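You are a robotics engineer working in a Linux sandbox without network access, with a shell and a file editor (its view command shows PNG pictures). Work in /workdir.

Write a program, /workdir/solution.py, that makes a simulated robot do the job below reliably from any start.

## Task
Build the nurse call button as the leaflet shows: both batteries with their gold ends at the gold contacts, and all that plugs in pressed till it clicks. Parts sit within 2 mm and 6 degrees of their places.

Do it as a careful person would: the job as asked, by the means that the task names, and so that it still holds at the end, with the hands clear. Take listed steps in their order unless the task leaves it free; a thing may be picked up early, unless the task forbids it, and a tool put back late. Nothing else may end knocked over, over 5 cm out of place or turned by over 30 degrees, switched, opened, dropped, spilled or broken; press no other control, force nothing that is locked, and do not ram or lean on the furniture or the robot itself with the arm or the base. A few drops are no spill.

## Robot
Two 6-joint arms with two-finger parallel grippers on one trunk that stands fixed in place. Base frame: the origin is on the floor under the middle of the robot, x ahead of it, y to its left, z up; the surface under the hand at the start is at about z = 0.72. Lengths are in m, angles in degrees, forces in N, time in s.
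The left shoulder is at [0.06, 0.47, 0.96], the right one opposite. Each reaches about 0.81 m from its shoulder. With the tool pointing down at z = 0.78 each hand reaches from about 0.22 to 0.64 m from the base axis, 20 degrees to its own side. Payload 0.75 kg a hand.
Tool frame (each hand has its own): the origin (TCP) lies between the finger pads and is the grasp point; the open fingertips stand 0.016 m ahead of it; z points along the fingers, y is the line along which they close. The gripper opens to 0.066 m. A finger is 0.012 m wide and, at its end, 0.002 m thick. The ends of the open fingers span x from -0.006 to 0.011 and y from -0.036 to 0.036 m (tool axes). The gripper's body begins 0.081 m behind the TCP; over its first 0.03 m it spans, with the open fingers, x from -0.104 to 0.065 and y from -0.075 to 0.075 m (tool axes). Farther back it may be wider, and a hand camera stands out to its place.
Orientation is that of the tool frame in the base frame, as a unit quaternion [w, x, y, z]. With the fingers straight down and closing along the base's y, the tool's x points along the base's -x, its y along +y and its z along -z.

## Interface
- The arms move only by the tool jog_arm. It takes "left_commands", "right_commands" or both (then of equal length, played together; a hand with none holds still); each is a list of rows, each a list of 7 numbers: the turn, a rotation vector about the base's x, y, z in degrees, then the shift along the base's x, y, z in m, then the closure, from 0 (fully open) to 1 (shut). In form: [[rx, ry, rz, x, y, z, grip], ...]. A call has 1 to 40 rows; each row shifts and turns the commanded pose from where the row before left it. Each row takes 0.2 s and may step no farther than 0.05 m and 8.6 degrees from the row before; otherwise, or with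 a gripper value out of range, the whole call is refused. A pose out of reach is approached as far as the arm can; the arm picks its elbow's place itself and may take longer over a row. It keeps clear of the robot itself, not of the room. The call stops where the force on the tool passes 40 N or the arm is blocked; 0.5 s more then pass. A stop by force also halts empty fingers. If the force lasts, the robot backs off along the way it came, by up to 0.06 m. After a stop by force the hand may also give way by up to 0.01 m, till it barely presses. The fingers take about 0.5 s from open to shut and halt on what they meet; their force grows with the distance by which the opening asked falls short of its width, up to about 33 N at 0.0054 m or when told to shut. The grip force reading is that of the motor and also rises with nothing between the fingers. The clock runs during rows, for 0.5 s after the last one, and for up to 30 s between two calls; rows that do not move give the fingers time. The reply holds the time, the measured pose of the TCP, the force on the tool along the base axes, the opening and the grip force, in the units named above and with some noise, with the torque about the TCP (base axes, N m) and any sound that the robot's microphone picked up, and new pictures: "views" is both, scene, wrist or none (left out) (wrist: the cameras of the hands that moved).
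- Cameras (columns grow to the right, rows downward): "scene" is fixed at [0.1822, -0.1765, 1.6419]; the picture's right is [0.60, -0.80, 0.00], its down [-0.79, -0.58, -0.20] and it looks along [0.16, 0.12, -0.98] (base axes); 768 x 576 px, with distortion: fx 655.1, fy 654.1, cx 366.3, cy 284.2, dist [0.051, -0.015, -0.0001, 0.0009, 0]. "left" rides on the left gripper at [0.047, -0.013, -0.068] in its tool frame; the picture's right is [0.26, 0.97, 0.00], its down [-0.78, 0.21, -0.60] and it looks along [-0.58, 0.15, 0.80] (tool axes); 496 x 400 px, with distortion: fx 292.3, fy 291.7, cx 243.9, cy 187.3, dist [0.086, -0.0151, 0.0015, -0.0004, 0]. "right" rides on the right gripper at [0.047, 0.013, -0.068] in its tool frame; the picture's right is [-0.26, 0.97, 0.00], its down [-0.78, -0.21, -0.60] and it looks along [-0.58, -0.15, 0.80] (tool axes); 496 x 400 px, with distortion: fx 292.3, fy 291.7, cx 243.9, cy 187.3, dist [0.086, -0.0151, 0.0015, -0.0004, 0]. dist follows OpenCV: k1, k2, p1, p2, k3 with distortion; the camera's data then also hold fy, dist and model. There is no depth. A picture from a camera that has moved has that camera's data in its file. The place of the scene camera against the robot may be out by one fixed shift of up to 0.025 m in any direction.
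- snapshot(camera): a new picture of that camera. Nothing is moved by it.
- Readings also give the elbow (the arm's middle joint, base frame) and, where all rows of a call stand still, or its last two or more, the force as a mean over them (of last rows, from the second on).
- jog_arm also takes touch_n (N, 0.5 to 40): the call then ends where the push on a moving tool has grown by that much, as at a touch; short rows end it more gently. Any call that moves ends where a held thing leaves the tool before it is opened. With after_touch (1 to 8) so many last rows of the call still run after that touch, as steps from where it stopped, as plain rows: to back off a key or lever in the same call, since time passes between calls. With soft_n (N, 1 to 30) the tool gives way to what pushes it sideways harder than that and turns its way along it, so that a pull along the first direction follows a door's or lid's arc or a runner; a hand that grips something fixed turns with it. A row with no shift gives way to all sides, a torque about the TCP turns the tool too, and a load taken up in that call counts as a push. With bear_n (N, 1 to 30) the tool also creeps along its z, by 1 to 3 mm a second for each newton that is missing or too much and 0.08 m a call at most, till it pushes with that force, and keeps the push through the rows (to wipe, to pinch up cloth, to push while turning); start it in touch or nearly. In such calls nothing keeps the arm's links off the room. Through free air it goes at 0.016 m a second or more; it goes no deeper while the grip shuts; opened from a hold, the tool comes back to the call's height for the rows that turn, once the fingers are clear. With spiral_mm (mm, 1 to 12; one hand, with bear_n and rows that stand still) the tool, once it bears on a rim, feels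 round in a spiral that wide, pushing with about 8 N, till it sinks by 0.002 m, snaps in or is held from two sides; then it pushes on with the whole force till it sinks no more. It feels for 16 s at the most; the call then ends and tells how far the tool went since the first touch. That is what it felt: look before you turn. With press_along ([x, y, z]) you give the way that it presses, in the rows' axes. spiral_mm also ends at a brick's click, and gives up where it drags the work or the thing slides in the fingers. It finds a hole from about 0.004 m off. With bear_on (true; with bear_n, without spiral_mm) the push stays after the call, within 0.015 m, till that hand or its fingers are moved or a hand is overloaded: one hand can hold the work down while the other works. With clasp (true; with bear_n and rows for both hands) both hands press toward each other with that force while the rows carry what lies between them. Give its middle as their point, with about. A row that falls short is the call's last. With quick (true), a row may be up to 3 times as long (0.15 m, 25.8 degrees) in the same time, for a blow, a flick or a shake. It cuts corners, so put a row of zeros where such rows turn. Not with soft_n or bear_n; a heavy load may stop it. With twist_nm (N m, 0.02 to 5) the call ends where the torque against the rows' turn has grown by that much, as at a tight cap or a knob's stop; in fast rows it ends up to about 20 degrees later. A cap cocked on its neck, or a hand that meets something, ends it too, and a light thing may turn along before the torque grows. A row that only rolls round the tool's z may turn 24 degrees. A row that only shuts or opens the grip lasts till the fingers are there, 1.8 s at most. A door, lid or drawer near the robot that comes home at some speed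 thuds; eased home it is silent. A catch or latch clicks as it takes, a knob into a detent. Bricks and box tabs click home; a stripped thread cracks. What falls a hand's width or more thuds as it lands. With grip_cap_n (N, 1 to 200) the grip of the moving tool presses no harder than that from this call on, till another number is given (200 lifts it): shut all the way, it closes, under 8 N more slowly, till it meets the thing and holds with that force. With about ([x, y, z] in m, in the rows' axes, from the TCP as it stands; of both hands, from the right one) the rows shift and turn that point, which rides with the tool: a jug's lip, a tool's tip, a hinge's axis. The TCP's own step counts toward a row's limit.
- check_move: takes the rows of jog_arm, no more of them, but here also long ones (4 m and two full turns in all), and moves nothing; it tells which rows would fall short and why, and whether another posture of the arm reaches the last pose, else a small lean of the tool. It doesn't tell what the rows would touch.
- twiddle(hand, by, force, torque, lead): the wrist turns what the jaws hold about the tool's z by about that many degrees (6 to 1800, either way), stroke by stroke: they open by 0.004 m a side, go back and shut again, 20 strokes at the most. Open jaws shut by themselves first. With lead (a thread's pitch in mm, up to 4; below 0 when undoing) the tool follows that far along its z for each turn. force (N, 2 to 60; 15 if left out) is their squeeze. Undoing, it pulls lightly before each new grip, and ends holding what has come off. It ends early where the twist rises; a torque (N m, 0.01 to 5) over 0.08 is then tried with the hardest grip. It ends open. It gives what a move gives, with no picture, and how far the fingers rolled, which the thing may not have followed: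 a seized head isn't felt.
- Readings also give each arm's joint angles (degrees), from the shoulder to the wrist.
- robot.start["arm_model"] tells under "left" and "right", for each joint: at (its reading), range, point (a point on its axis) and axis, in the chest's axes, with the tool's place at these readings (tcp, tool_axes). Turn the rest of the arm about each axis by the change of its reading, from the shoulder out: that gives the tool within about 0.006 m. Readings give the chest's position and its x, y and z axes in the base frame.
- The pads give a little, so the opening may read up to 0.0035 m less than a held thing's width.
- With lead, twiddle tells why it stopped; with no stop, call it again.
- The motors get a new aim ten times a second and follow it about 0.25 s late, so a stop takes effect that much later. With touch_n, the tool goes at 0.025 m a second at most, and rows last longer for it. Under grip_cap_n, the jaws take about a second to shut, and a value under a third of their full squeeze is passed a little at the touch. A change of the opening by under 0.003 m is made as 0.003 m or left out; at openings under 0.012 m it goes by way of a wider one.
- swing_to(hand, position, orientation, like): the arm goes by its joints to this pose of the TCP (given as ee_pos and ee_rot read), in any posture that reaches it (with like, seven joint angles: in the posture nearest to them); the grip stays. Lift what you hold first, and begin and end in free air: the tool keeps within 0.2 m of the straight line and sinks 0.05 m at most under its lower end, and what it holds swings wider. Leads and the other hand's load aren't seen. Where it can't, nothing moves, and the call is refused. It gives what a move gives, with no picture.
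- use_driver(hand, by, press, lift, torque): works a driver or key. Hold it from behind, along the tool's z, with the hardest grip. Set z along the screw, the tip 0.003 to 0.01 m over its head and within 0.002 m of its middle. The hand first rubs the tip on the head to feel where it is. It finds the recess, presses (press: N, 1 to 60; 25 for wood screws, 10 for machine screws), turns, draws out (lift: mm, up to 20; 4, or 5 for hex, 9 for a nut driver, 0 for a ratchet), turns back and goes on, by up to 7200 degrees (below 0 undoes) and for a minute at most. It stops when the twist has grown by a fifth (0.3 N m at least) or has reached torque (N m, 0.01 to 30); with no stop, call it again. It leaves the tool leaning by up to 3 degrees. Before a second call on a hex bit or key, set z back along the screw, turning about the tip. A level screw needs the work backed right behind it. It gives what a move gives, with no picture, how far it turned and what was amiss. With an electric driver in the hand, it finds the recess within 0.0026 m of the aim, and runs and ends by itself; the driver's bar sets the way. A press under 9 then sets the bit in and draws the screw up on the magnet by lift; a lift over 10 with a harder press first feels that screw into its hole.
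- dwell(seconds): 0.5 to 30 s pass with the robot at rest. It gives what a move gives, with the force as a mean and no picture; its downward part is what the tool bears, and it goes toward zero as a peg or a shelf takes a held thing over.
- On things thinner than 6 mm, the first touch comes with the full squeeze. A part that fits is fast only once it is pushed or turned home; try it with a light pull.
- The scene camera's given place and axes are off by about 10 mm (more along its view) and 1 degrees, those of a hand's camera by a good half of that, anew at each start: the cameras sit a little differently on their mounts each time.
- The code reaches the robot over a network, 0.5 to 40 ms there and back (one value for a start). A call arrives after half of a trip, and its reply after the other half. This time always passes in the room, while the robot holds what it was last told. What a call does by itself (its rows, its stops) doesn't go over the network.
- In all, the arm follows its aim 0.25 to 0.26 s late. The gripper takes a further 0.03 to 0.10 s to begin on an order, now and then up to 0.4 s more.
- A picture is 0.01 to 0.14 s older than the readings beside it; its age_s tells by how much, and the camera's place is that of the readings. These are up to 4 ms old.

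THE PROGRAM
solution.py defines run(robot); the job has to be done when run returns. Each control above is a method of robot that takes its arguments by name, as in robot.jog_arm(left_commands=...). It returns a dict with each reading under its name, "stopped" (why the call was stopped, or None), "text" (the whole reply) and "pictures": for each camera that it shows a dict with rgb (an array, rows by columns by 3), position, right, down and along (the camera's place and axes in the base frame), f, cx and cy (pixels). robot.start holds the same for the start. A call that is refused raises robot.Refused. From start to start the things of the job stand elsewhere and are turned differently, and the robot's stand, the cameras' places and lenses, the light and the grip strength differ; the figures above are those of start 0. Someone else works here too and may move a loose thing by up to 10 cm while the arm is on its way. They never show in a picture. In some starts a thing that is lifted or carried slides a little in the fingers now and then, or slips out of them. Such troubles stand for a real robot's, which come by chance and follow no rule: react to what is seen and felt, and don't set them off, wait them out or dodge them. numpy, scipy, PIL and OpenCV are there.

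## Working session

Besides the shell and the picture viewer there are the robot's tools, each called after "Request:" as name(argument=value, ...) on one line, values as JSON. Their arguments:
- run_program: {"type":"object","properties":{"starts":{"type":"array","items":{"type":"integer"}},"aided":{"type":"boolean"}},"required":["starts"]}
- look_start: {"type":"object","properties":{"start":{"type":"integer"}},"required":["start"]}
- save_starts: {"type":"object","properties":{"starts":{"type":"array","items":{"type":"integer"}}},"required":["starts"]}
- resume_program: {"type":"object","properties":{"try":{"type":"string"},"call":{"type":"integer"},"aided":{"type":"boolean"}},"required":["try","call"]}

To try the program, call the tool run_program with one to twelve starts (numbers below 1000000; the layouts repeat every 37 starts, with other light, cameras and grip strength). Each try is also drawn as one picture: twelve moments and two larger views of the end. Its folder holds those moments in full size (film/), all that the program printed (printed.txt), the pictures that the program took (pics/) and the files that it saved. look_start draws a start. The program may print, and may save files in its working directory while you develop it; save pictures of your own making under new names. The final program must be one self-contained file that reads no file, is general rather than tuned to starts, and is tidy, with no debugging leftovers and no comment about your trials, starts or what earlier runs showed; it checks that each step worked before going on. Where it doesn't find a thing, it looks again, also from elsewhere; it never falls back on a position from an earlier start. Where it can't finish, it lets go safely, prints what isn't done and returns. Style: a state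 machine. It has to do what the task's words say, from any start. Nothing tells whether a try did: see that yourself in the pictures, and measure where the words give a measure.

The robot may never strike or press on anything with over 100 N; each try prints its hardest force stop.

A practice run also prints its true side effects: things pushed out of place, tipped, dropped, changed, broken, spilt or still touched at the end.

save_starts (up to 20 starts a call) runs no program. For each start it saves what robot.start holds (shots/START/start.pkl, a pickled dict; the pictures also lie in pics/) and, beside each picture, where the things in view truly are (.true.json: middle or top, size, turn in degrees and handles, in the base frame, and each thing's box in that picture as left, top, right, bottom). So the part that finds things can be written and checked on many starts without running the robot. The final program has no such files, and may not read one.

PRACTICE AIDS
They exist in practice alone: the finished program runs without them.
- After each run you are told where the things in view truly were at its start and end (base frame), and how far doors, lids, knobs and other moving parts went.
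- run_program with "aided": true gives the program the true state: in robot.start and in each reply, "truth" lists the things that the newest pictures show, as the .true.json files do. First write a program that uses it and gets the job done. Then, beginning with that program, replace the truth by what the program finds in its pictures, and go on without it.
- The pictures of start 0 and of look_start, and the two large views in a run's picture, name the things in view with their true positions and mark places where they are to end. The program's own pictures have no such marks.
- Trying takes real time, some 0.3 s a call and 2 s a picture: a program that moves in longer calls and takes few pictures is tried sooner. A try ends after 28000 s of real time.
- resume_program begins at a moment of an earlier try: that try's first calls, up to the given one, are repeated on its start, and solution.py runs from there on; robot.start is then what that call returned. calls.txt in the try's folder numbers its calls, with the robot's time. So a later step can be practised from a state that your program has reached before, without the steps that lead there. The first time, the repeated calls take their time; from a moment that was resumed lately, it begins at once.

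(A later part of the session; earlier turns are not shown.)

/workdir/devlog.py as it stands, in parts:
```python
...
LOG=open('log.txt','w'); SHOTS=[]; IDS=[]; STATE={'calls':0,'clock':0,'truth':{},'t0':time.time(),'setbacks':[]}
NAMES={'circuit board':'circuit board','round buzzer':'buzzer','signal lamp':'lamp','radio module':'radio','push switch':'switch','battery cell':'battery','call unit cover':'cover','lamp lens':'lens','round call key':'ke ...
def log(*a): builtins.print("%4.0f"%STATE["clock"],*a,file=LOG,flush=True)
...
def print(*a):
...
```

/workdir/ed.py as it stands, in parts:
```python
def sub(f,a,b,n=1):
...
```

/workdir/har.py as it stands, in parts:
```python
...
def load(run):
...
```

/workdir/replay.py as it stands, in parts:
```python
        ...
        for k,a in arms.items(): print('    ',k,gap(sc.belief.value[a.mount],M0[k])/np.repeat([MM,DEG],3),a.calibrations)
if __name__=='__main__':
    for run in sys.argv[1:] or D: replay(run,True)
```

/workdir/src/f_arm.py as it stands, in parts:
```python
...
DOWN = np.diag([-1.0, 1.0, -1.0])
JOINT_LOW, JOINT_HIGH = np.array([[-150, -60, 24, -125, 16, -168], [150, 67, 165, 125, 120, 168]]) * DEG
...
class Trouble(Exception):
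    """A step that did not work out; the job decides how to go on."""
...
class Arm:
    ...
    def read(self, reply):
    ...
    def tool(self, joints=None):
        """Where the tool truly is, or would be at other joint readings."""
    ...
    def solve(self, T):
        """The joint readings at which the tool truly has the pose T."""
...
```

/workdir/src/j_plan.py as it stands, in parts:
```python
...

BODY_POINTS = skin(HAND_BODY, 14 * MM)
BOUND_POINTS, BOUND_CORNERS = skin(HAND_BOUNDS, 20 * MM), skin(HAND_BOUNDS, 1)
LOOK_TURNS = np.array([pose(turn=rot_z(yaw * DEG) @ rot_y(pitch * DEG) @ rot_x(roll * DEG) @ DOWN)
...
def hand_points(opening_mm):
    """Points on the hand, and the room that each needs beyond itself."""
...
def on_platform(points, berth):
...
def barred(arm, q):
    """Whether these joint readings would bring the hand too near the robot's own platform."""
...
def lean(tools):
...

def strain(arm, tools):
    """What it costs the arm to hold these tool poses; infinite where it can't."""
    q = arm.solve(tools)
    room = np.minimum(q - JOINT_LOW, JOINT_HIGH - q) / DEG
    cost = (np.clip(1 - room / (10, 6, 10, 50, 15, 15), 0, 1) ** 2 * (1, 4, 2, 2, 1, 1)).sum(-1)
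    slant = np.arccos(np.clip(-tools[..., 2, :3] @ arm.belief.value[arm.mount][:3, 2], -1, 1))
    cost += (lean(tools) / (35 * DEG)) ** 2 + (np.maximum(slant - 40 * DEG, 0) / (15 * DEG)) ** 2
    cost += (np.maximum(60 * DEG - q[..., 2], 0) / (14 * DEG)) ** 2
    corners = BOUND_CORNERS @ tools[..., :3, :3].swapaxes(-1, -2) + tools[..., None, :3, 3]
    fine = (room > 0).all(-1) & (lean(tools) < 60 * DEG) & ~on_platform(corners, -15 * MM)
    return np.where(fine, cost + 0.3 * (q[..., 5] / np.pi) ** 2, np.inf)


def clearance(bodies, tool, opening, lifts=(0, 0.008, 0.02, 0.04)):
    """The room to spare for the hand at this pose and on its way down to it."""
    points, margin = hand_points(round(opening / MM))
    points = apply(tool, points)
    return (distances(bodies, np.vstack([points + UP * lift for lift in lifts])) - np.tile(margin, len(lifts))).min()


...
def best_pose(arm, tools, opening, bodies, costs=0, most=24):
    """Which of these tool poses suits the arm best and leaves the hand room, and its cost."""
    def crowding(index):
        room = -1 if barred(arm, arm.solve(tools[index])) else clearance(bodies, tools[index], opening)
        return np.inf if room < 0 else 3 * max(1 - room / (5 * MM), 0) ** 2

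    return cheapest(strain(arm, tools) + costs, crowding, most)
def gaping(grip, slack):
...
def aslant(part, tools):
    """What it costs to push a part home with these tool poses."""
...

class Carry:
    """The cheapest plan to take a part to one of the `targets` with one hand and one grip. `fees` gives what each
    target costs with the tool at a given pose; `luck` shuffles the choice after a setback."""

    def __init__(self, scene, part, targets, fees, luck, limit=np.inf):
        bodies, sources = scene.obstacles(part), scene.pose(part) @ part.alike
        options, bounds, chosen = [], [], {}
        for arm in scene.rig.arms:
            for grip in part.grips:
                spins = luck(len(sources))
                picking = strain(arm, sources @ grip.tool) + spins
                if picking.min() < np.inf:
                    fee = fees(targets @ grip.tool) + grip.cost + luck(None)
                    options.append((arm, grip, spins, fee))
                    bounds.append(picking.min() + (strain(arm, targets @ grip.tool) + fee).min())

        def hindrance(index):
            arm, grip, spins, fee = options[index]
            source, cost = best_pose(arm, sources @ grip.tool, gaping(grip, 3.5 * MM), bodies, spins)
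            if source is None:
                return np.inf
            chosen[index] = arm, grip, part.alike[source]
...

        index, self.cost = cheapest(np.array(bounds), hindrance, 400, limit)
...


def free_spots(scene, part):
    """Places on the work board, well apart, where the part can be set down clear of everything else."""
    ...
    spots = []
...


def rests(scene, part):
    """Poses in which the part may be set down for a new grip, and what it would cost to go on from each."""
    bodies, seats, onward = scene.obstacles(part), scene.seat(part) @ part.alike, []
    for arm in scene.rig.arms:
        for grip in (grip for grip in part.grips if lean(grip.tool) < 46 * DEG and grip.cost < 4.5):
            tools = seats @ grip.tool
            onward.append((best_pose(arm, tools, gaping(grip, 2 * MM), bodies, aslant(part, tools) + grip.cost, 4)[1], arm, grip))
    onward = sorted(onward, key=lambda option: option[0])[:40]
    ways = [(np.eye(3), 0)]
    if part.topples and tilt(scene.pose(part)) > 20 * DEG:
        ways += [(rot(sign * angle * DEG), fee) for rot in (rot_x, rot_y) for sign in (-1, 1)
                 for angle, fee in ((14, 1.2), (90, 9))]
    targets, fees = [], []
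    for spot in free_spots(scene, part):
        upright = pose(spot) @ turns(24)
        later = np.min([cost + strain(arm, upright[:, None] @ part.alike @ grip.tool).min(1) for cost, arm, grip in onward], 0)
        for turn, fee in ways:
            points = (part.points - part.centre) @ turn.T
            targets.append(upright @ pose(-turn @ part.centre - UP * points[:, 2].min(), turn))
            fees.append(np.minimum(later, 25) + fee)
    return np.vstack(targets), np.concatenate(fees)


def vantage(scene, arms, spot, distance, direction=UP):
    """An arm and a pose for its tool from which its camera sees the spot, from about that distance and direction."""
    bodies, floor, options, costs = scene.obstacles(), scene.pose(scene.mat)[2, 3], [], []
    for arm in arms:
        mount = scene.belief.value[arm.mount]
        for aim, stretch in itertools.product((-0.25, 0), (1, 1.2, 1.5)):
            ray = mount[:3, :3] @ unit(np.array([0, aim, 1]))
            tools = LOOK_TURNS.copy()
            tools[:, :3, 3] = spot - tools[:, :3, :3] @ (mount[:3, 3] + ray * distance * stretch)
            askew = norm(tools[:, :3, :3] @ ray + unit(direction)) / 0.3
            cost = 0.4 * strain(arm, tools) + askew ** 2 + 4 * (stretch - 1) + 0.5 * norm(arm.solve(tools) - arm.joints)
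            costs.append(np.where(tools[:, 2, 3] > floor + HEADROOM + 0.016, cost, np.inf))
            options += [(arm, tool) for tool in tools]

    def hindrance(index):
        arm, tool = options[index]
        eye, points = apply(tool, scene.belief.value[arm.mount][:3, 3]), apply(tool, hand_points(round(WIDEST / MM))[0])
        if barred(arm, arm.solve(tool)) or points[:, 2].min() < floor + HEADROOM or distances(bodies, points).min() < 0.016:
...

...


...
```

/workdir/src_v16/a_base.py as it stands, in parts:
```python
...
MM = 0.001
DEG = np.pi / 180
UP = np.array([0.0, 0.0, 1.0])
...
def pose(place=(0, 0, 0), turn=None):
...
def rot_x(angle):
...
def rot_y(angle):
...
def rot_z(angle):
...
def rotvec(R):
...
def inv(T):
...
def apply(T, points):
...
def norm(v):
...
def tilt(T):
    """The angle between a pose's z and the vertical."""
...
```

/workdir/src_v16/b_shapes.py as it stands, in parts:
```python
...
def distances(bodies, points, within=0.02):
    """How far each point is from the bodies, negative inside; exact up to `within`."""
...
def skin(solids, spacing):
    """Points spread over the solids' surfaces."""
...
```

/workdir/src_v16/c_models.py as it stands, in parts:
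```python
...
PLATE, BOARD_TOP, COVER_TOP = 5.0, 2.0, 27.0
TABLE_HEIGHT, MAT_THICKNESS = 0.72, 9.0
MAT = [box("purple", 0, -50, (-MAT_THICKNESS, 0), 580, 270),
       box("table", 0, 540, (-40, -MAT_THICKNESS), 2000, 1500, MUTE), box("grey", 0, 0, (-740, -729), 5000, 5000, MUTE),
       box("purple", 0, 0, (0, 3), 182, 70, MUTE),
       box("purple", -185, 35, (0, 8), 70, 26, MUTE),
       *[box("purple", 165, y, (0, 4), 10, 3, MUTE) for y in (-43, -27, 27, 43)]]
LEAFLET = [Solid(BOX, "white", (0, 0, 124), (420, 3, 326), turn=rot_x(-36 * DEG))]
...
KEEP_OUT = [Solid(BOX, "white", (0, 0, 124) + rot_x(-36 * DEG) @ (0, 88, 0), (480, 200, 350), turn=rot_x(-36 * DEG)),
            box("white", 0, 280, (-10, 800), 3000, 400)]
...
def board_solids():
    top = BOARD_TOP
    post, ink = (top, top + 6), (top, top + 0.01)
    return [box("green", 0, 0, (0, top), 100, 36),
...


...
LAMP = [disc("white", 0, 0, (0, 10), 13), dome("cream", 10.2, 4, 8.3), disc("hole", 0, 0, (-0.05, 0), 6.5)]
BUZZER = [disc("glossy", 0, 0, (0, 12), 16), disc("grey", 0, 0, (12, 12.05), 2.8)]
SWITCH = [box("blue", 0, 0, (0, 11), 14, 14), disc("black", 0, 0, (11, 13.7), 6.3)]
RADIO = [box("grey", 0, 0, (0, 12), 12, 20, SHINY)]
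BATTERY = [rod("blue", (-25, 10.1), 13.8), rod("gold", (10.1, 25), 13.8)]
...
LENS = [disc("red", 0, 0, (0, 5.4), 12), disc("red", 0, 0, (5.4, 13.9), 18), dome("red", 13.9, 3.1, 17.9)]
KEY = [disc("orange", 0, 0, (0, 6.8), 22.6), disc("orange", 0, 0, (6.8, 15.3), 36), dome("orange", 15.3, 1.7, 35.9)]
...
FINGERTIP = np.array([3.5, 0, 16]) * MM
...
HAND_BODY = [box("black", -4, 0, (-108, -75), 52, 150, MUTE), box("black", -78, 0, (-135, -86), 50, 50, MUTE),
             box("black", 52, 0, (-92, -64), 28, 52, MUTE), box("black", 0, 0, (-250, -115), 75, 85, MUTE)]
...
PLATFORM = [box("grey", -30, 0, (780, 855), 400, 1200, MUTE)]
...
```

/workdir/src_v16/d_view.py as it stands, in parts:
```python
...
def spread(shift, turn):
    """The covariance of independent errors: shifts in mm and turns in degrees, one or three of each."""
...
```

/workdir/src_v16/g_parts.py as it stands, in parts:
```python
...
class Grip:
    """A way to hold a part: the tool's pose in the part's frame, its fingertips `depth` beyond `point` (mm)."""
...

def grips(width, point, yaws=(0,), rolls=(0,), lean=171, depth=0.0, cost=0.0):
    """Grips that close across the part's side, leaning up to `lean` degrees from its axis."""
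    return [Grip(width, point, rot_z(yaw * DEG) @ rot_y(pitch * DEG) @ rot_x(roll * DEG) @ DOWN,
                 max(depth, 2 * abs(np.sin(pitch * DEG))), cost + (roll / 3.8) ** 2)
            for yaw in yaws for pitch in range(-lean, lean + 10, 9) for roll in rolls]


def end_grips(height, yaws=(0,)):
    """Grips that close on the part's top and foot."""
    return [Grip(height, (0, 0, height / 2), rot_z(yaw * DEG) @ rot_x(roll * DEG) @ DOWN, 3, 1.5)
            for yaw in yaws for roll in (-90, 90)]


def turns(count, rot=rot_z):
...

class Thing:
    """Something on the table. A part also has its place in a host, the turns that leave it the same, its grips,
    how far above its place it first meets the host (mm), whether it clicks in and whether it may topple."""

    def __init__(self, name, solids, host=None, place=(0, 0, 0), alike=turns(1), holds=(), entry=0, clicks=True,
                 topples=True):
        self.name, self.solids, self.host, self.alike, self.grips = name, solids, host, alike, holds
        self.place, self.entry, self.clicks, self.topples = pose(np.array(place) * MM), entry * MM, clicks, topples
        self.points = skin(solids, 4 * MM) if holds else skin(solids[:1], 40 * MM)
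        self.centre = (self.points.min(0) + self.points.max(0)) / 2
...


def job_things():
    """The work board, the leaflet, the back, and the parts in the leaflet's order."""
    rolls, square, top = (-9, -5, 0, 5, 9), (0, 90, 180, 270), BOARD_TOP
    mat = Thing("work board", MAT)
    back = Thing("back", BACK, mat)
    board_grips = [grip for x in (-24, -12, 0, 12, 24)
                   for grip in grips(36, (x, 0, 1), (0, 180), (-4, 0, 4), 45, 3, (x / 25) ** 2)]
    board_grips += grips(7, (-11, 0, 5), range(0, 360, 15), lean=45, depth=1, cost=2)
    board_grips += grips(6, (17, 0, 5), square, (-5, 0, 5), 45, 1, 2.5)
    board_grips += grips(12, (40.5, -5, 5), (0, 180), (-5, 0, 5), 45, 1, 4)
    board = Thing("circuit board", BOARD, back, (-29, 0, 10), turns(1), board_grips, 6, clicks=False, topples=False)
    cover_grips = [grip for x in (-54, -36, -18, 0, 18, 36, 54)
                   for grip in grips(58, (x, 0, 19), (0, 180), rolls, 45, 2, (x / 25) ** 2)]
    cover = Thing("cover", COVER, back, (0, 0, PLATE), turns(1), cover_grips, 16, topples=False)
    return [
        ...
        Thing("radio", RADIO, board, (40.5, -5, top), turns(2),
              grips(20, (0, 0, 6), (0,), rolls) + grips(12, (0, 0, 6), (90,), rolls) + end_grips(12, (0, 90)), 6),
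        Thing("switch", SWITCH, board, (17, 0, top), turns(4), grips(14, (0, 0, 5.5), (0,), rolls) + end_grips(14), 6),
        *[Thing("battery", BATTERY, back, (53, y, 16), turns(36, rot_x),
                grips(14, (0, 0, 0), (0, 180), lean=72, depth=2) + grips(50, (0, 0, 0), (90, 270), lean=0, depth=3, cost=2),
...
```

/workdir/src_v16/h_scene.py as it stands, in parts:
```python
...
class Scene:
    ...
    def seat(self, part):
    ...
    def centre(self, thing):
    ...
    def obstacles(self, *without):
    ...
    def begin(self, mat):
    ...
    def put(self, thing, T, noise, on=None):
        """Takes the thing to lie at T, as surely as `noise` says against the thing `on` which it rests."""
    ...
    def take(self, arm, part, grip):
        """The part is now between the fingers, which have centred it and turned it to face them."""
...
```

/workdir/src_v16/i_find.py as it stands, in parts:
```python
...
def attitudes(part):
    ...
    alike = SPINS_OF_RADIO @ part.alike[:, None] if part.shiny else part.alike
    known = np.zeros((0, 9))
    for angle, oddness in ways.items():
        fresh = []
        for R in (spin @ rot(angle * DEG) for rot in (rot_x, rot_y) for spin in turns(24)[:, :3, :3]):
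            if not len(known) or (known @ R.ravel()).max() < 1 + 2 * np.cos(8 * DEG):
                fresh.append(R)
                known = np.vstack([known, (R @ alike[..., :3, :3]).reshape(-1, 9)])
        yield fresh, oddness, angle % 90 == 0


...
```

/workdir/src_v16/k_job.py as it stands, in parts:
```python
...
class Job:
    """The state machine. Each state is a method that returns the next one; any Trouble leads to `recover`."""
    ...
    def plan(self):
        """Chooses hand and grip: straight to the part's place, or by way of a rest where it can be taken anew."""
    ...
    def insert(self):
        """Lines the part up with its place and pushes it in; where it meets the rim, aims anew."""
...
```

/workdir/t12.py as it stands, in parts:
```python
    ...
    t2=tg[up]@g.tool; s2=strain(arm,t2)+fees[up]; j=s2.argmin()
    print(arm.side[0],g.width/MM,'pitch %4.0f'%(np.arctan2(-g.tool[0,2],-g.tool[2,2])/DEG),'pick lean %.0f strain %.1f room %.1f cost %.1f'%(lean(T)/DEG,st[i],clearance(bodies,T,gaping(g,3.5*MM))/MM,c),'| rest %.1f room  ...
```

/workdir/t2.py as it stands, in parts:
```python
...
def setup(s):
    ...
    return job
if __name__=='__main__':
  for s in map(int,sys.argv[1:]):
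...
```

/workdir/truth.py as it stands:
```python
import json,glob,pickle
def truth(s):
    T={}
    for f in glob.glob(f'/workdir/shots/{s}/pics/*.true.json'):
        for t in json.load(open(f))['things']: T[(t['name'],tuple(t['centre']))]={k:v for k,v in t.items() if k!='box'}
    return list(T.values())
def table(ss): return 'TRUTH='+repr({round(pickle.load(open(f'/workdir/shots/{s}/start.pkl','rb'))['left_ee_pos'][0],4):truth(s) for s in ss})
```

```bash
cd /workdir && cat > t22.py <<'EOF'
exec(open('t2.py').read().split("if __name__")[0])
for s in map(int,sys.argv[1:]):
    job=setup(s); sc=job.scene
    for p in sc.parts:
        if p.name in('radio','switch','cover'):
            bodies=sc.obstacles(p); out=[]
            for arm in sc.rig.arms:
                for g in p.grips:
                    if lean(g.tool)<58*DEG and abs(g.tool[2,1])<(.01 if len(sys.argv)>0 else .1):
                        for a in p.alike:
                            T=sc.seat(p)@a@g.tool; c=strain(arm,T)
                            if c<np.inf: out.append((c+aslant(p,T)+g.cost,'%s w%.0f l%.0f x%.0f st%.1f room%.1f q%s'%(arm.side[0],g.width/MM,lean(T)/DEG,apply(g.tool,FINGERTIP)[0]/MM,c,clearance(bodies,T,gaping(g,2*MM))/MM,(arm.solve(T)/DEG).round()[1:].astype(int))))
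            print(s,p.name,*['\n    %.0f %s'%o for o in sorted(out)[:5]])
        sc.put(p,sc.seat(p),spread(1,1)); p.seated=True
EOF
python t22.py 7 32
```

```text
7 radio
7 switch 
    10 l w14 l36 x-1 st5.2 room-0.4 q[ 66  45  36  50 111] 
    10 l w14 l45 x-1 st3.4 room-11.4 q[65 53 53 44 95] 
    14 l w14 l54 x-1 st4.4 room-17.7 q[65 58 70 44 78] 
    15 l w14 l36 x1 st10.8 room-0.4 q[ 67  43  35  51 -68] 
    18 l w14 l45 x1 st11.0 room-2.8 q[ 65  52  52  45 -84]
7 cover 
    11 l w58 l36 x-35 st4.5 room6.1 q[  66   45  -38   56 -102] 
    11 l w58 l36 x-53 st2.0 room6.1 q[ 63  51 -39  55 -99] 
    11 l w58 l27 x-53 st4.3 room6.1 q[  65   42  -27   61 -110] 
    13 l w58 l45 x-35 st3.7 room3.6 q[ 65  51 -52  52 -89] 
    14 l w58 l45 x-53 st2.2 room3.6 q[ 63  56 -53  52 -86]
32 radio 
    6 r w12 l27 x-0 st3.0 room-0.3 q[  64   45  -24   54 -121] 
    6 r w12 l36 x-0 st1.3 room-1.1 q[  61   55  -39   45 -107] 
    9 r w12 l45 x-0 st1.7 room-19.9 q[ 60  62 -57  41 -90] 
    9 r w20 l36 x-1 st4.4 room-0.7 q[ 66  46  38  55 102] 
    9 r w12 l27 x0 st6.6 room0.2 q[ 65  42 -24  55  57]
32 switch 
    11 r w14 l45 x-1 st4.3 room-20.6 q[ 65  51 -52  45 -96] 
    15 r w14 l54 x-1 st5.2 room-21.6 q[ 66  56 -69  44 -79] 
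    19 r w14 l45 x1 st11.9 room-2.8 q[ 66  50 -51  46  83] 
    26 r w14 l54 x1 st15.9 room-18.7 q[ 66  55 -68  44 100]
32 cover 
    8 r w58 l36 x35 st1.9 room6.1 q[63 51 39 54 98] 
    9 r w58 l27 x35 st3.9 room6.1 q[ 65  43  27  60 110] 
    9 r w58 l27 x53 st1.5 room6.1 q[ 62  49  28  59 107] 
    9 r w58 l36 x17 st4.2 room6.1 q[ 65  46  38  56 102] 
    10 r w58 l36 x53 st1.3 room6.1 q[61 55 41 54 95]
```

```bash
cd /workdir && awk '$1>=690 && $1<=750' runs/016_start32/log.txt | grep -v "work board\|back ok" | cut -c1-150 | sed 's/  */ /g' | head -60; python tl.py 016_start32 radio | cut -c1-900
```

```text
 690 v83 radio ok 58/58 s0.7 [0.3 0.2 0.3] [-0.1 -0. -0.2]
 692 settle [ 0.5 0.2 -3.5] -> [-0.2 0.2 -0.9] [ 0. 0. -0.] 2
 696 settle [-1.8 1. -0.3] -> [-0.6 -0.2 0.8] [ 0.2 0.2 -0. ] 2
 700 - deliver radio left #363 cpu 100 U[-51.1 -75.8 37.5] tilt 0 yaw 164 | err [0.9 0.2 0.5] tilt 4 yaw -16 [-1. 0. 1.8] [-0. -0.1 0. ]
 700 v84 radio ok 26/27 s1.4 [-0.2 0.3 0.1] [-0.2 0.3 -0.8]
 700 - set_down radio left #364 cpu 101 [-1.2 -0.2 1.6] [-0.4 -0.4 0.7]
 703 v85 radio ok 27/27 s1.4 [0.1 0.2 0.6] [ 0. 0.5 -0.4]
 706 settle [ -0.1 0.6 -12.7] -> [-0.5 2.6 -2.1] [0.3 0. 0.1] 3
 707 push 2 [ 0.2 -1.4 1.1] [-0.3 -0.1 -0.1] F [ 5.7 -5.6 5.8] gap 10.7
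 710 push None [-0.2 -0.8 1.2] [ 0.1 -0.2 -0. ] F [ 7.2 -8.2 2.4] gap 10.7
 713 - examine radio left #374 cpu 101 
 715 id121 radio [86] merit 1.41 odd 0.00 sure 1 U[-51.3 -76. 6.8] tilt 0 yaw 165 | err [ 0.7 -0. 0.8] tilt 0 yaw -15 0.3s
 720 v87 circuit board ok 149/158 s0.9 [ 0.1 -0.1 -0.1] [ 0.1 0. -0.1]
 733 v88 circuit board ok 91/119 s1.3 [-0. 0.2 -0.3] [-0.1 0. 0.1]
 733 id122 radio [86, 87, 88] merit 1.29 odd 0.00 sure 1 U[-51.4 -76.5 6. ] tilt 0 yaw 164 | err [ 0.6 -0.5 0. ] tilt 0 yaw -15 0.9s
 733 v88 radio ok 51/61 s0.5 [-0. -0.1 0.2] [ 0.3 -0.1 0.1]
 733 id123 cover [86] merit 0.85 odd 0.00 sure 0 U[ -14. -135.3 11.7] tilt 0 yaw 30 | err [ 1. -2.3 -1.3] tilt 0 yaw 30 0.3s
 733 id124 switch [86] none 0.0s
 733 id125 switch [86] none 0.0s
 733 id126 switch [86] none 0.0s
 733 id127 lens [86] none 0.0s
 733 - decide radio right #381 cpu 104 U[-51.3 -76.5 6.2] tilt 0 yaw 165 | err [ 0.7 -0.5 0.2] tilt 0 yaw -15 [ 95.1 -12.1 0.5 -15. ] 
 733 - plan radio right #381 cpu 104 
 733 carry 2 cost 32.9 ('right', 'w20', 'z in part', array([ 0.4, -0.2, -0.9]), 'lean at pick 28') 0.4s
 733 carry 336 cost inf None 0.2s
 733 - pick radio right #381 cpu 105 
 740 v89 circuit board ok 101/126 s1.1 [ 0.2 0.1 -0.1] [-0.2 -0.1 0.1]
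 740 v89 radio ok 75/81 s0.8 [-0.3 -0.3 0.4] [-0.1 -0.2 -0.1]
 742 v90 circuit board ok 39/77 s1.0 [ 0. -0.2 0.1] [-0.1 -0. 0. ]
 742 v90 radio ok 76/91 s0.7 [-0.1 -0.1 0.1] [ 0.2 -0.1 0.3]
 743 settle [ 0.6 0.2 -3.7] -> [ 0.8 -0.1 0.2] [ 0.2 -0.1 -0. ] 1
 749 settle [-0.4 -0.5 -2.9] -> [-1.8 -0.7 -2. ] [-0.4 0.4 0.6] 5
radio: v2#8 -171 -205 -3 t90 y91 | v30#129 -171 -204 -3 t90 y91 | v45#200 -171 -205 -3 t90 y91 | v51#219 -169 -203 30 t92 y96 | v52#221 -57 -75 20 t90 y-50 | v53#229 -56 -75 6 t90 y-16 | v63#277 -56 -72 35 t90 y178 | v64#279 -132 -121 22 t13 y-15 | v65#288 -133 -119 6 t0 y-17 | v70#304 -135 -120 32 t1 y-17 | v71#306 -55 -77 20 t1 y-16 | v72#314 -58 -75 6 t0 y-15 | v77#334 -60 -76 35 t1 y-16 | v78#336 -53 -76 19 t1 y-15 | v79#345 -52 -77 6 t0 y-15 | v84#364 -52 -76 37 t4 y-16 | v85#366 -52 -76 22 t4 y-15 | v86#376 -52 -76 6 t0 y-15 | v91#395 -50 -78 30 t9 y-22 | v92#397 15 -4 49 t7 y-9 | v93#399 11 -7 27 t6 y-9 | v94#410 11 -6 23 t5 y-6 | v95#412 13 -5 26 t3 y-7 | v96#428 11 -6 23 t5 y-5 | v97#430 11 -3 28 t3 y-6 | v98#440 10 -3 28 t3 y-6 | v99#455 10 -6 24 t3 y-6 | v100#471 12 -5 23 t5 y-4 | v101#473 11 -2 28 t3 y-5 | v102#484 11 -3 34 t5 y-4 | v103#486 226 -112 15 t4 y-110 | v104#496 22
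```

```bash
cd /workdir && python - <<'EOF'
from ed import sub
# ---- grips without rolls
sub('g_parts.py','''def grips(width, point, yaws=(0,), rolls=(0,), lean=171, depth=0.0, cost=0.0):
    """Grips that close across the part's side, leaning up to `lean` degrees from its axis."""
    return [Grip(width, point, rot_z(yaw * DEG) @ rot_y(pitch * DEG) @ rot_x(roll * DEG) @ DOWN,
                 max(depth, 2 * abs(np.sin(pitch * DEG))), cost + (roll / 3.8) ** 2)
            for yaw in yaws for pitch in range(-lean, lean + 10, 9) for roll in rolls]
''','''def grips(width, point, yaws=(0,), lean=171, depth=0.0, cost=0.0):
    """Grips that close across the part's side, leaning up to `lean` degrees from its axis."""
    return [Grip(width, point, rot_z(yaw * DEG) @ rot_y(pitch * DEG) @ DOWN, max(depth, 2 * abs(np.sin(pitch * DEG))), cost)
            for yaw in yaws for pitch in range(-lean, lean + 1, 9)]
''')
sub('g_parts.py','''    return [Grip(height, (0, 0, height / 2), rot_z(yaw * DEG) @ rot_x(roll * DEG) @ DOWN, 3, 1.5)
            for yaw in yaws for roll in (-90, 90)]
''','''    return [Grip(height, (0, 0, height / 2), rot_z(yaw * DEG) @ rot_x(roll * DEG) @ rot_y(pitch * DEG) @ DOWN, 2.5, 1.5)
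            for yaw in yaws for roll in (-90, 90) for pitch in pitches]
''')
sub('g_parts.py','def end_grips(height, yaws=(0,)):','def end_grips(height, yaws=(0,), pitches=(0,)):')
sub('g_parts.py','''

class Thing:''','''

def tilted_turns(angles, alike):
    """For each angle, the turns that tilt a part by it and that differ by more than the part's `alike` turns."""
    known = np.zeros((0, 9))
    for angle in angles:
        fresh = []
        for R in (spin @ rot(angle * DEG) for rot in (rot_x, rot_y) for spin in turns(24)[:, :3, :3]):
            if not len(known) or (known @ R.ravel()).max() < 1 + 2 * np.cos(8 * DEG):
                fresh.append(R)
                known = np.vstack([known, (R @ alike[..., :3, :3]).reshape(-1, 9)])
        yield angle, fresh


class Thing:''')
sub('g_parts.py','rolls, square, top = (-9, -5, 0, 5, 9), (0, 90, 180, 270), BOARD_TOP','pitches, top = range(0, 180, 15), BOARD_TOP')
sub('g_parts.py','''    board_grips = [grip for x in (-24, -12, 0, 12, 24)
                   for grip in grips(36, (x, 0, 1), (0, 180), (-4, 0, 4), 45, 3, (x / 25) ** 2)]''','''    board_grips = [grip for x in (-24, -12, 0, 12, 24) for grip in grips(36, (x, 0, 1), (0, 180), 45, 3, (x / 25) ** 2)]''')
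sub('g_parts.py','square, (-5, 0, 5), 45, 1, 2.5)','range(0, 360, 90), 45, 1, 2.5)')
sub('g_parts.py','(0, 180), (-5, 0, 5), 45, 1, 4)','(0, 180), 45, 1, 4)')
sub('g_parts.py','''    cover_grips = [grip for x in (-54, -36, -18, 0, 18, 36, 54)
                   for grip in grips(58, (x, 0, 19), (0, 180), rolls, 45, 2, (x / 25) ** 2)]''','''    cover_grips = [grip for x in range(-54, 55, 18) for grip in grips(58, (x, 0, 19), (0, 180), 45, 2, (x / 25) ** 2)]''')
sub('g_parts.py','''grips(20, (0, 0, 6), (0,), rolls) + grips(12, (0, 0, 6), (90,), rolls) + end_grips(12, (0, 90)), 6),''','''grips(20, (0, 0, 6)) + grips(12, (0, 0, 6), (90,)) + end_grips(12, pitches=pitches), 6),''')
sub('g_parts.py','grips(14, (0, 0, 5.5), (0,), rolls) + end_grips(14), 6)','grips(14, (0, 0, 5.5)) + end_grips(14, pitches=pitches[:6]), 6)')
sub('g_parts.py','''def end_grips(height, yaws=(0,), pitches=(0,)):
    """Grips that close on the part's top and foot."""
    return [Grip(height, (0, 0, height / 2), rot_z(yaw * DEG) @ rot_x(roll * DEG) @ rot_y(pitch * DEG) @ DOWN, 2.5, 1.5)
            for yaw in yaws for roll in (-90, 90) for pitch in pitches]
''','''def end_grips(height, yaws=(0,)):
    """Grips that close on the part's top and foot."""
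    return [Grip(height, (0, 0, height / 2), rot_z(yaw * DEG) @ rot_x(roll * DEG) @ DOWN, 2, 1.5)
            for yaw in yaws for roll in (-90, 90)]
''')
sub('g_parts.py','end_grips(12, pitches=pitches)','end_grips(12, range(0, 180, 15))')
sub('g_parts.py','end_grips(14, pitches=pitches[:6])','end_grips(14, range(0, 90, 15))')
sub('g_parts.py','''    pitches, top = range(0, 180, 15), BOARD_TOP
''','''    top = BOARD_TOP
''')
sub('i_find.py','''    known = np.zeros((0, 9))
    for angle, oddness in ways.items():
        fresh = []
        for R in (spin @ rot(angle * DEG) for rot in (rot_x, rot_y) for spin in turns(24)[:, :3, :3]):
            if not len(known) or (known @ R.ravel()).max() < 1 + 2 * np.cos(8 * DEG):
                fresh.append(R)
                known = np.vstack([known, (R @ alike[..., :3, :3]).reshape(-1, 9)])
        yield fresh, oddness, angle % 90 == 0
''','''    return [(choices, ways[angle], angle % 90 == 0) for angle, choices in tilted_turns(ways, alike)]
''')
s=open('src/j_plan.py').read()
a=s.index('def strain('); b=s.index('def clearance(')
s=s[:a]+'''def strain(arm, tools):
    """What it costs the arm to hold these tool poses; infinite where it can't."""
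    costs, fine = np.full(tools.shape[:-2], np.inf), lean(tools) < 60 * DEG
    fine[fine] = (tools[fine][:, 2] @ BODY_CORNERS.T).min(1) > TABLE_HEIGHT + 0.012
    tools = tools[fine]
    q = arm.solve(tools)
    room = np.minimum(q - JOINT_LOW, JOINT_HIGH - q) / DEG
    cost = (np.clip(1 - room / (10, 6, 10, 50, 15, 15), 0, 1) ** 2 * (1, 4, 2, 2, 1, 1)).sum(1)
    slant = np.arccos(np.clip(-tools[:, 2, :3] @ arm.belief.value[arm.mount][:3, 2], -1, 1))
    cost += (lean(tools) / (35 * DEG)) ** 2 + (np.maximum(slant - 40 * DEG, 0) / (15 * DEG)) ** 2
    cost += (np.maximum(60 * DEG - q[:, 2], 0) / (14 * DEG)) ** 2 + 0.3 * (q[:, 5] / np.pi) ** 2
    corners = BOUND_CORNERS @ tools[:, :3, :3].swapaxes(1, 2) + tools[:, None, :3, 3]
    costs[fine] = np.where((room > 0).all(1) & ~on_platform(corners, -15 * MM), cost, np.inf)
    return costs


'''+s[b:]
s=s.replace('''BODY_POINTS = skin(HAND_BODY, 14 * MM)
''','''BODY_POINTS, BODY_CORNERS = skin(HAND_BODY, 14 * MM), np.insert(skin(HAND_BODY[:3], 1), 3, 1, 1)
''')
a=s.index('class Carry:'); b=s.index('def free_spots(')
s=s[:a]+s[b:]
a=s.index('def rests('); b=s.index('def vantage(')
s=s[:a]+'''def rests(scene, part):
    """Poses in which the part may be set down, upright or on its way there, and what each costs."""
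    angles = [angle for angle in (0, 90, 180) if angle * DEG < 45 * DEG + tilt(scene.pose(part)) * part.topples]
    ways = [pose(-R @ part.centre - UP * ((part.points - part.centre) @ R[2]).min(), R)
            for _, choices in tilted_turns(angles, part.alike) for R in choices]
    places = np.array([pose(spot) @ way for spot in free_spots(scene, part) for way in ways]).reshape(-1, 4, 4)
    return places, 2.0 * (tilt(places) > DEG)


def leeway(rot, fees):
    """Turns of the tool about its fingertips, none and by these angles either way, with what each costs."""
    fees = {0: 0} | fees | {-angle: fee for angle, fee in fees.items()}
    return np.array([pose(FINGERTIP, rot(angle * DEG)) @ pose(-FINGERTIP) for angle in fees]), np.array([*fees.values()])


class Reach:
    """What it costs each hold, an arm with a grip, to have a part at each of some places. Whether the hand has room
    there is dear to reckon: it counts as `untried` till it is checked."""

    def __init__(self, part, bodies, holds, places, slack, play=leeway(rot_x, {}), fee=None, untried=0):
        self.part, self.bodies, self.holds, self.places, self.slack = part, bodies, holds, places, slack
        self.play, self.fee, self.choice = play, fee or (lambda tools: 0), {}
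        self.cost = np.zeros((len(holds), len(places))) + untried
        for row, (arm, grip) in zip(self.cost, holds):
            tools, fees = self.options(grip, places)
            row += (strain(arm, tools) + fees).min((1, 2))

    def options(self, grip, places):
        tools = places[:, None, None] @ ((self.part.alike @ grip.tool)[:, None] @ self.play[0])
        return tools, self.play[1] + self.fee(tools) + np.zeros(tools.shape[:3])

    def check(self, hold, place):
        """Puts the true cost in; returns whether that was there already."""
        if (hold, place) in self.choice:
            return True
        arm, grip = self.holds[hold]
        tools, fees = self.options(grip, self.places[[place]])
        index, self.cost[hold, place] = best_pose(arm, tools.reshape(-1, 4, 4), gaping(grip, self.slack), self.bodies, fees.ravel(), 12)
        spin, play = divmod(index or 0, len(self.play[0]))
        self.choice[hold, place] = self.part.alike[spin], self.play[0][play]
        return False


class Plan:
    """The cheapest way to bring a part to its place. A hand takes it as it lies, or has it already as `held`; as
    often as need be it is set down at a rest and taken anew, for a `detour` each time. Going straight to the place
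    costs `doubt`, and `luck` shuffles the choice after a setback."""

    def __init__(self, scene, part, luck, detour, doubt, held=None):
        self.holds = holds = [(arm, grip) for arm in scene.rig.arms for grip in part.grips] + ([held] if held else [])
        reach = functools.partial(Reach, part, scene.obstacles(part), holds)
        self.fees, self.detour, self.doubt = [grip.cost for _, grip in holds] + luck(len(holds)), detour, doubt
        rolls = {angle: (angle / 3.8) ** 2 for angle in part.rolls if not part.clicked}
        spins = luck((len(part.alike), 1))
        self.first = reach(scene.pose(part)[None], 3.5 * MM, leeway(rot_x, rolls), lambda tools: spins)
        if held:
            self.first.cost[:], self.first.cost[-1], self.first.choice[len(holds) - 1, 0] = np.inf, -self.fees[-1], None
        tips = [rot(sign * angle * DEG) for angle in (4, 8) for sign in (-1, 1) for rot in (rot_x, rot_y)] * (len(rolls) * part.topples > 0)
        seats = scene.seat(part) @ np.array([pose(turn=R) for R in [np.eye(3)] + tips])
        self.last = reach(seats, 1.5 * MM, fee=lambda tools: aslant(part, tools))
        self.tipped = (tilt(inv(scene.seat(part)) @ seats) / (3 * DEG)) ** 2
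        self.cost, self.steps = self.search(0)
        if self.cost > detour + 3 and not part.clicked:
            places, self.resting = rests(scene, part)
            drops = {12: 1, 24: 3.5} if part.topples and tilt(scene.pose(part)) > 10 * DEG else {}
            if len(places):
                self.leave = reach(pose(3 * MM * UP) @ places, 1.5 * MM, leeway(rot_y, drops), untried=0.5)
                self.take = reach(places, 3.5 * MM, untried=1)
                self.take.cost[len(holds) - bool(held):] = np.inf
                self.cost, self.steps = min((self.cost, self.steps), self.search(3), key=lambda plan: plan[0])

    def search(self, relays):
        """The cost and steps of the best way with so many rests at most, checked step by step till all hold."""
        for _ in range(1500):
            ends, onward = [self.last.cost + self.tipped], []
            for _ in range(relays):
                onward.append(self.take.cost + (self.fees + ends[-1].min(1))[:, None])
                ends.append(self.leave.cost + onward[-1].min(0) + self.resting + self.detour)
            totals = self.first.cost[:, 0] + self.fees + [end.min(1) for end in ends]
            totals[0] += self.doubt
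            count, hold = np.unravel_index(totals.argmin(), totals.shape)
            if totals[count, hold] == np.inf:
                break
            steps = [(self.first, hold, 0)]
            for k in range(count, 0, -1):
                rest = ends[k][hold].argmin()
                steps.append((self.leave, hold, rest))
                hold = onward[k - 1][:, rest].argmin()
                steps.append((self.take, hold, rest))
            steps.append((self.last, hold, ends[0][hold].argmin()))
            if all([table.check(hold, place) for table, hold, place in steps]):
                return totals.min(), steps
        return np.inf, None

    def step(self, index):
        """A step's arm and grip, the pose that the part has there, and how the tool is turned from the grip."""
        table, hold, place = self.steps[index]
        spin, play = table.choice[hold, place]
        return *self.holds[hold], table.places[place] @ spin, play


def let_down(scene, arm, part, opening):
    """Where the held part comes to be if the upright hand puts it on a free spot, however it holds the part."""
    hold = scene.belief.value[part]
    upright = pose(UP * max(apply(hold, part.points)[:, 2].max(), FINGERTIP[2] + 2 * MM), DOWN)
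    tools = np.array([pose(spot) @ spin @ upright for spot in free_spots(scene, part) for spin in turns(12)]).reshape(-1, 4, 4)
    index, _ = best_pose(arm, tools, opening, scene.obstacles(part), most=200)
    if index is None:
        raise Trouble(f"there is no place to set the {part.name} down")
    return tools[index] @ hold


'''+s[b:]
open('src/j_plan.py','w').write(s)
sub('g_parts.py','''clicks=True,
                 topples=True):''','''clicks=True,
                 topples=True, rolls=()):''')
sub('g_parts.py','''        self.points = skin(solids, 4 * MM)''','''        self.rolls = rolls
        self.points = skin(solids, 4 * MM)''')
sub('g_parts.py','6, clicks=False, topples=False)','6, clicks=False, topples=False, rolls=(4,))')
sub('g_parts.py','16, topples=False)','16, topples=False, rolls=(5, 9))')
sub('g_parts.py','range(0, 180, 15)), 6)','range(0, 180, 15)), 6, rolls=(5, 9))')
sub('g_parts.py','''turns(4), grips(14, (0, 0, 5.5)) + end_grips(14, range(0, 90, 15)), 6)''','''turns(4),
              grips(14, (0, 0, 5.5)) + end_grips(14, range(0, 90, 15)), 6, rolls=(5, 9))''')
sub('g_parts.py','''whether it clicks in and whether it may topple."""''','''whether it clicks in, whether it may topple, and by how
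    many degrees the jaws may stand askew to its flat sides when they take it."""''')
EOF
cat > t2.py <<'EOF'
exec(open('dev.py').read())
from truth import truth
NAMES={'circuit board':'circuit board','round buzzer':'buzzer','signal lamp':'lamp','radio module':'radio','push switch':'switch','battery cell':'battery','call unit cover':'cover','lamp lens':'lens','round call key':'key'}
class R: pass
def setup(s):
    r=R(); r.start=pickle.load(open(f'shots/{s}/start.pkl','rb')); job=Job(r); sc=job.scene; T=truth(s); b=[t for t in T if 'back' in t['name']][0]
    U=pose((*b['centre'][:2],.729),rot_z(b['yaw']*DEG)); sc.begin(U)
    for t in T:
        if 'leaflet' in t['name']: sc.leaflet.place=pose(apply(inv(U),t['centre'])*(1,1,0))
        if t['name'] in NAMES:
            p=[p for p in sc.parts if p.name==NAMES[t['name']] and not p.known][0]; tl=t['tilt'] if p.name!='battery' else 0
            sc.put(p,pose(t['centre'],rot_z(t['yaw']*DEG)@rot_y(tl*DEG))@pose(-p.centre),spread(1,1)); p.flat=tl%90<3
    return job
def story(pl):
    if not pl.steps: return '--'
    o=[]
    for k in range(len(pl.steps)):
        tb,h,p=pl.steps[k]
        if tb.choice[h,p] is None: o.append('held'); continue
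        arm,g,T,play=pl.step(k); a=norm(rotvec(play))/DEG
        o.append((arm.side[0] if k%2==0 else '>')+'%d'%round(lean(T@g.tool@play)/DEG)+('~%d'%round(a) if a>1 else '')+('t%d'%round(tilt(T)/DEG) if k%2 and tilt(T)>2*DEG else ''))
    return ''.join(o)+' %.0f'%pl.cost
if __name__=='__main__':
  for s in map(int,sys.argv[1:]):
    job=setup(s); sc=job.scene; out=[]; t0=time.time(); luck=functools.partial(job.random.exponential,0)
    for p in sc.parts:
        if p.known:
            t=time.time(); pl=Plan(sc,p,luck,2,2.5*(not p.flat)); t=time.time()-t
            if pl.cost>6 or t>4: out.append(p.name[:4]+('*' if tilt(sc.pose(p))>.1 else '')+' '+story(pl)+(' (%.0fs)'%t if t>4 else ''))
        sc.put(p,sc.seat(p),spread(1,1)); p.seated=True
    print(s,' | '.join(out),'%.0fs'%(time.time()-t0),flush=True)
EOF
(OMP_NUM_THREADS=1 python t2.py 7 32 0 25 & OMP_NUM_THREADS=1 python t2.py 34 29 33 11; wait)
```

```text
7 lamp* l27>39~24l18>18 16 | radi* l27>39~24l36>37t8 43 | swit l27>27t4 15 | batt r9>31t30 10 | cove l27>27 12 | key r0>0l27>27 8 9s
34 circ l27>27r36>36 19 | buzz r27>27 6 | lamp l36>36 15 | radi l36>36r18>18 23 | swit r18>18 8 | cove l9>9r27>27 8 | lens* r30>0t90r45>21~24r27>27 24 10s
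29 radi* l27~5>39~24t90l45>21~24l27>27 32 | swit l18>18t4 6 6s
32 circ l36>36 7 | buzz l36>36 10 | lamp l27>27 8 | radi* l27>39~24r27>23t4 27 | swit -- | cove r27>27 9 | lens r0>0l27>27 8 | key* r4>27 8 8s
0 circ l9>9r0>0 8 (10s) 13s
33 circ l9>9r0>0 8 (10s) | radi* -- 15s
25 radi* -- | batt -- 6s
11 buzz r27>27 6 | lamp* l0>0t90l27>39~24l18>18 23 | radi l0>0r27>27 9 | swit l0>0r27>27 10 | lens* r31>39~24l18>18 16 10s
```

```bash
cd /workdir && cat > t22.py <<'EOF'
exec(open('t2.py').read().split("if __name__")[0])
def why(sc,p,T,op):
    pts,mg=hand_points(round(op/MM)); P=apply(T,pts); best=(9,)
    for t in [t for t in sc.things if t.known and t is not p and t is not sc.leaflet]+['plat','keep']:
        B=[(PLATFORM,pose())] if t=='plat' else [(KEEP_OUT,sc.pose(sc.leaflet))] if t=='keep' else [(t.solids,sc.pose(t))]
        d=distances(B,P)-mg; i=d.argmin(); best=min(best,(d[i],getattr(t,'name',t),(pts[i]/MM).round().tolist()))
    return '%.1f %s %s'%(best[0]/MM,*best[1:])
def table(sc,p,tb,n=5):
    out=[]
    for arm,g in tb.holds:
        tools,fees=tb.options(g,tb.places); c=strain(arm,tools)+fees+g.cost
        for i in zip(*np.nonzero(c<np.inf)): out.append((c[i],arm,g,tools[i],i))
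    print(p.name,'U',apply(inv(sc.pose(sc.mat)),sc.centre(p))/MM,'base',sc.centre(p),len(out),'options')
    out=[(c,a,g,T,i,clearance(tb.bodies,T,gaping(g,tb.slack))) for c,a,g,T,i in sorted(out,key=lambda o:o[0])[:300]]
    for c,arm,g,T,i,r in out[:2]+sorted(out,key=lambda o:-o[5])[:n]: print('   %.0f %s w%.0f l%.0f'%(c,arm.side[0],g.width/MM,lean(T)/DEG),np.array(i),'barred' if barred(arm,arm.solve(T)) else '','room %.1f'%(r/MM),why(sc,p,T,gaping(g,tb.slack)),(arm.solve(T)/DEG).round())
if __name__=='__main__':
  for s in map(int,sys.argv[1:]):
    job=setup(s); sc=job.scene; luck=functools.partial(job.random.exponential,0)
    for p in sc.parts:
        if p.known:
            pl=Plan(sc,p,luck,2,0)
            if not pl.steps: print(s,end=' '); table(sc,p,pl.first if pl.first.cost.min()==np.inf else pl.last,3)
        sc.put(p,sc.seat(p),spread(1,1)); p.seated=True
EOF
python t22.py 32 33 25
```

```text
32 switch U [-190.  -50.    7.] base [0.51 0.15 0.74] 37 options
   6 r w14 l37 [8 3 0]  room -2.0 -2.0 radio [-3.0, 17.0, -0.0] [  49.   62.   54.  -36.   39. -106.]
   6 r w14 l28 [8 3 0]  room -1.6 -1.6 radio [-4.0, 16.0, 2.0] [  46.   65.   45.  -19.   48. -122.]
   17 r w14 l40 [3 1 0]  room -0.2 -0.2 radio [10.0, -17.0, -0.0] [ 51.  66.  46. -42.  48.  74.]
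   13 r w14 l37 [7 2 0]  room -0.6 -0.6 radio [12.0, 14.0, -3.0] [ 34.  65.  47.  36.  46. -79.]
   8 r w14 l36 [4 3 0]  room -0.7 -0.7 radio [-3.0, 17.0, -0.0] [  49.   64.   49.  -36.   45. -108.]
33 radio U [-174. -193.   -3.] base [0.27 0.04 0.73] 91 options
   0 l w20 l0 [0 0 0] barred room -4.9 -4.9 work board [-2.0, 15.0, 16.0] [-64.  44.  86.   0.  50. -12.]
   0 l w20 l9 [0 0 0] barred room -4.7 -4.7 work board [3.0, 15.0, 16.0] [-63.  50.  75.  -2.  64. -10.]
   7 l w12 l17 [0 0 2]  room -3.3 -3.3 work board [-2.0, -11.0, 16.0] [-58.  39.  99. -26.  33. -76.]
   3 l w12 l5 [0 0 1] barred room -3.5 -3.5 work board [-2.0, -11.0, 16.0] [ -64.   41.   93.    2.   41. -104.]
   3 r w12 l5 [0 0 1] barred room -3.5 -3.5 work board [-2.0, -11.0, 16.0] [69. 59. 55. -5. 69. 33.]
25 radio U [ -84.85 -195.16   -3.  ] base [ 0.29 -0.06  0.73] 185 options
   0 r w20 l0 [0 1 0]  room -4.9 -4.9 work board [-2.0, -15.0, 16.0] [ 61.  43.  88.   0.  49. -30.]
   0 r w20 l9 [0 1 0]  room -4.1 -4.1 work board [-2.0, -15.0, 16.0] [ 63.  48.  79.  -5.  61. -26.]
   11 r w12 l31 [0 0 4] barred room -1.4 -1.4 work board [-2.0, 11.0, 16.0] [ 71.  38. 109. -63.  27. 123.]
   8 r w12 l17 [0 0 4]  room -1.7 -1.7 work board [-2.0, 11.0, 16.0] [ 64.  37. 104. -21.  26.  80.]
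   7 r w12 l30 [0 0 3] barred room -1.8 -1.8 work board [-2.0, 11.0, 16.0] [ 72.  39. 105. -56.  32. 116.]
25 battery U [242.54  26.16   7.  ] base [ 0.68 -0.14  0.74] 6 options
   4 r w14 l39 [ 0 33  0]  room -3.3 -3.3 work board [-2.0, 12.0, 16.0] [  28.   66.   50.    7.   25. -139.]
   5 r w14 l47 [ 0 32  0]  room -4.7 -4.7 work board [-2.0, 12.0, 16.0] [  25.   64.   58.   40.   16. -167.]
   6 r w14 l41 [ 0 34  0]  room -2.2 -2.2 work board [-2.0, 12.0, 16.0] [  32.   67.   48.  -26.   29. -110.]
   12 r w14 l48 [ 0 34  0]  room -2.5 -2.5 work board [8.0, -12.0, 16.0] [ 34.  66.  53. -53.  25.  96.]
   7 r w14 l39 [ 0 33  0]  room -3.3 -3.3 work board [8.0, -12.0, 16.0] [27. 66. 48.  8. 26. 41.]
```

```bash
cd /workdir && python - <<'EOF'
from ed import sub
sub('j_plan.py','''        room = -1 if barred(arm, arm.solve(tools[index])) else clearance(bodies, tools[index], opening)
        return np.inf if room < 0 else 3 * max(1 - room / (5 * MM), 0) ** 2
''','''        room = -np.inf if barred(arm, arm.solve(tools[index])) else clearance(bodies, tools[index], opening) / MM
        return np.inf if room < -1 else 3 * max(1 - room / 5, 0) ** 2 + 8 * max(-room, 0)
''')
sub('g_parts.py','''def grips(width, point, yaws=(0,), lean=171, depth=0.0, cost=0.0):
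    """Grips that close across the part's side, leaning up to `lean` degrees from its axis."""
    return [Grip(width, point, rot_z(yaw * DEG) @ rot_y(pitch * DEG) @ DOWN, max(depth, 2 * abs(np.sin(pitch * DEG))), cost)
            for yaw in yaws for pitch in range(-lean, lean + 1, 9)]
''','''def grips(width, point, yaws=(0,), lean=171, depth=0.0, cost=0.0, least=0):
    """Grips that close across the part's side, leaning from `least` to `lean` degrees from its axis."""
    return [Grip(width, point, rot_z(yaw * DEG) @ rot_y(pitch * DEG) @ DOWN, max(depth, 2 * abs(np.sin(pitch * DEG))), cost)
            for yaw in yaws for pitch in range(-lean, lean + 1, 9) if abs(pitch) >= least]


def side_grips(width, height, yaws=(0,), depth=0.0):
    """Grips about the middle of an upright part's side, and higher ones for a leaning hand that is short of room."""
    return grips(width, (0, 0, height), yaws, depth=depth) + grips(width, (0, 0, height + 2), yaws, 54, cost=3, least=18)
''')
s=open('src/g_parts.py').read(); a=s.index('    return [\n        mat, Thing("leaflet"')
s=s[:a]+'''    battery_grips = grips(14, (0, 0, 0), (0, 180), 72, 2) + grips(50, (0, 0, 0), (90, 270), 0, 3, 2)
    battery_grips += [grip for x in (-12, 0, 12) for grip in grips(14, (x, 0, 2), (0, 180), 54, cost=3 + abs(x) / 6, least=27)]
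    return [
        mat, Thing("leaflet", LEAFLET, mat), back, board,
        Thing("buzzer", BUZZER, board, (-11, 0, top), turns(24), side_grips(16, 6) + end_grips(12), 6),
        Thing("lamp", LAMP, board, (-35, 0, top), turns(24), side_grips(13, 5) + end_grips(14), 6),
        Thing("radio", RADIO, board, (40.5, -5, top), turns(2),
              side_grips(20, 6) + side_grips(12, 6, (90,)) + end_grips(12, range(0, 180, 15)), 6, rolls=(5, 9)),
        Thing("switch", SWITCH, board, (17, 0, top), turns(4),
              side_grips(14, 5.5) + end_grips(14, range(0, 90, 15)), 6, rolls=(5, 9)),
        *[Thing("battery", BATTERY, back, (53, y, 16), turns(36, rot_x), battery_grips, 11.5, topples=False)
          for y in (12.5, -12.5)],
        cover,
        Thing("lens", LENS, cover, (-64.3, 0, COVER_TOP - 5), turns(24), side_grips(18, 10, depth=0.5) + end_grips(17), 5),
        Thing("key", KEY, cover, (-12, 0, COVER_TOP - 5), turns(24), side_grips(36, 11, depth=0.5) + end_grips(17), 5)]
'''
open('src/g_parts.py','w').write(s)
sub('/workdir/t2.py'[9:].join(['./','']),"p.flat=tl%90<3\n","""p.flat=tl%90<3
            if p.name=='radio' and tl>45:
                C=[pose(t['centre'],rot_z((t['yaw']+k)*DEG)@rot_y(tl*DEG))@pose(-p.centre) for k in (0,90)]
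                sc.put(p,max(C,key=lambda T:distances([(MAT[:1],U)],apply(T,p.points)).min()),spread(1,1))
""")
EOF
(OMP_NUM_THREADS=1 python t2.py 7 32 25 > /tmp/a & OMP_NUM_THREADS=1 python t2.py 34 29 33 27; wait; cat /tmp/a)
```

```text
34 circ l27>27r36>36 19 | buzz r27>27 6 | lamp l36>36 15 | radi l36>36r18>18 16 | swit r18>18 8 | cove l9>9r27>27 8 | lens* r30>0t90r45>21~24r27>27 24 10s
29 radi* l27>39~24t90l45>21~24l27>27 32 | swit l18>18t4 6 5s
33 circ l9>9r0>0 8 (8s) | radi* -- 13s
27 lamp* l32>42~12l9>9 15 | radi l27>27t4 9 | swit l18>18t4 6 | batt r9>9l27>33t20 17 | batt r18>35t30 10 11s
7 lamp* l27>39~24l18>18 16 | radi* l27>39~24l36>37t8 34 | swit l27>27t4 15 | batt r9>31t30 10 | cove l27>27 12 | key r0>0l27>27 8 10s
32 circ l36>36 7 | buzz l36>36 10 | lamp l27>27 8 | radi* l27>39~24r27>27 24 | swit l0>0r36>36 21 | cove r27>27 9 | lens r0>0l27>27 8 | key* r4>27 8 8s
25 radi* -- (4s) | batt r41>36r0>30t30 20 11s
```

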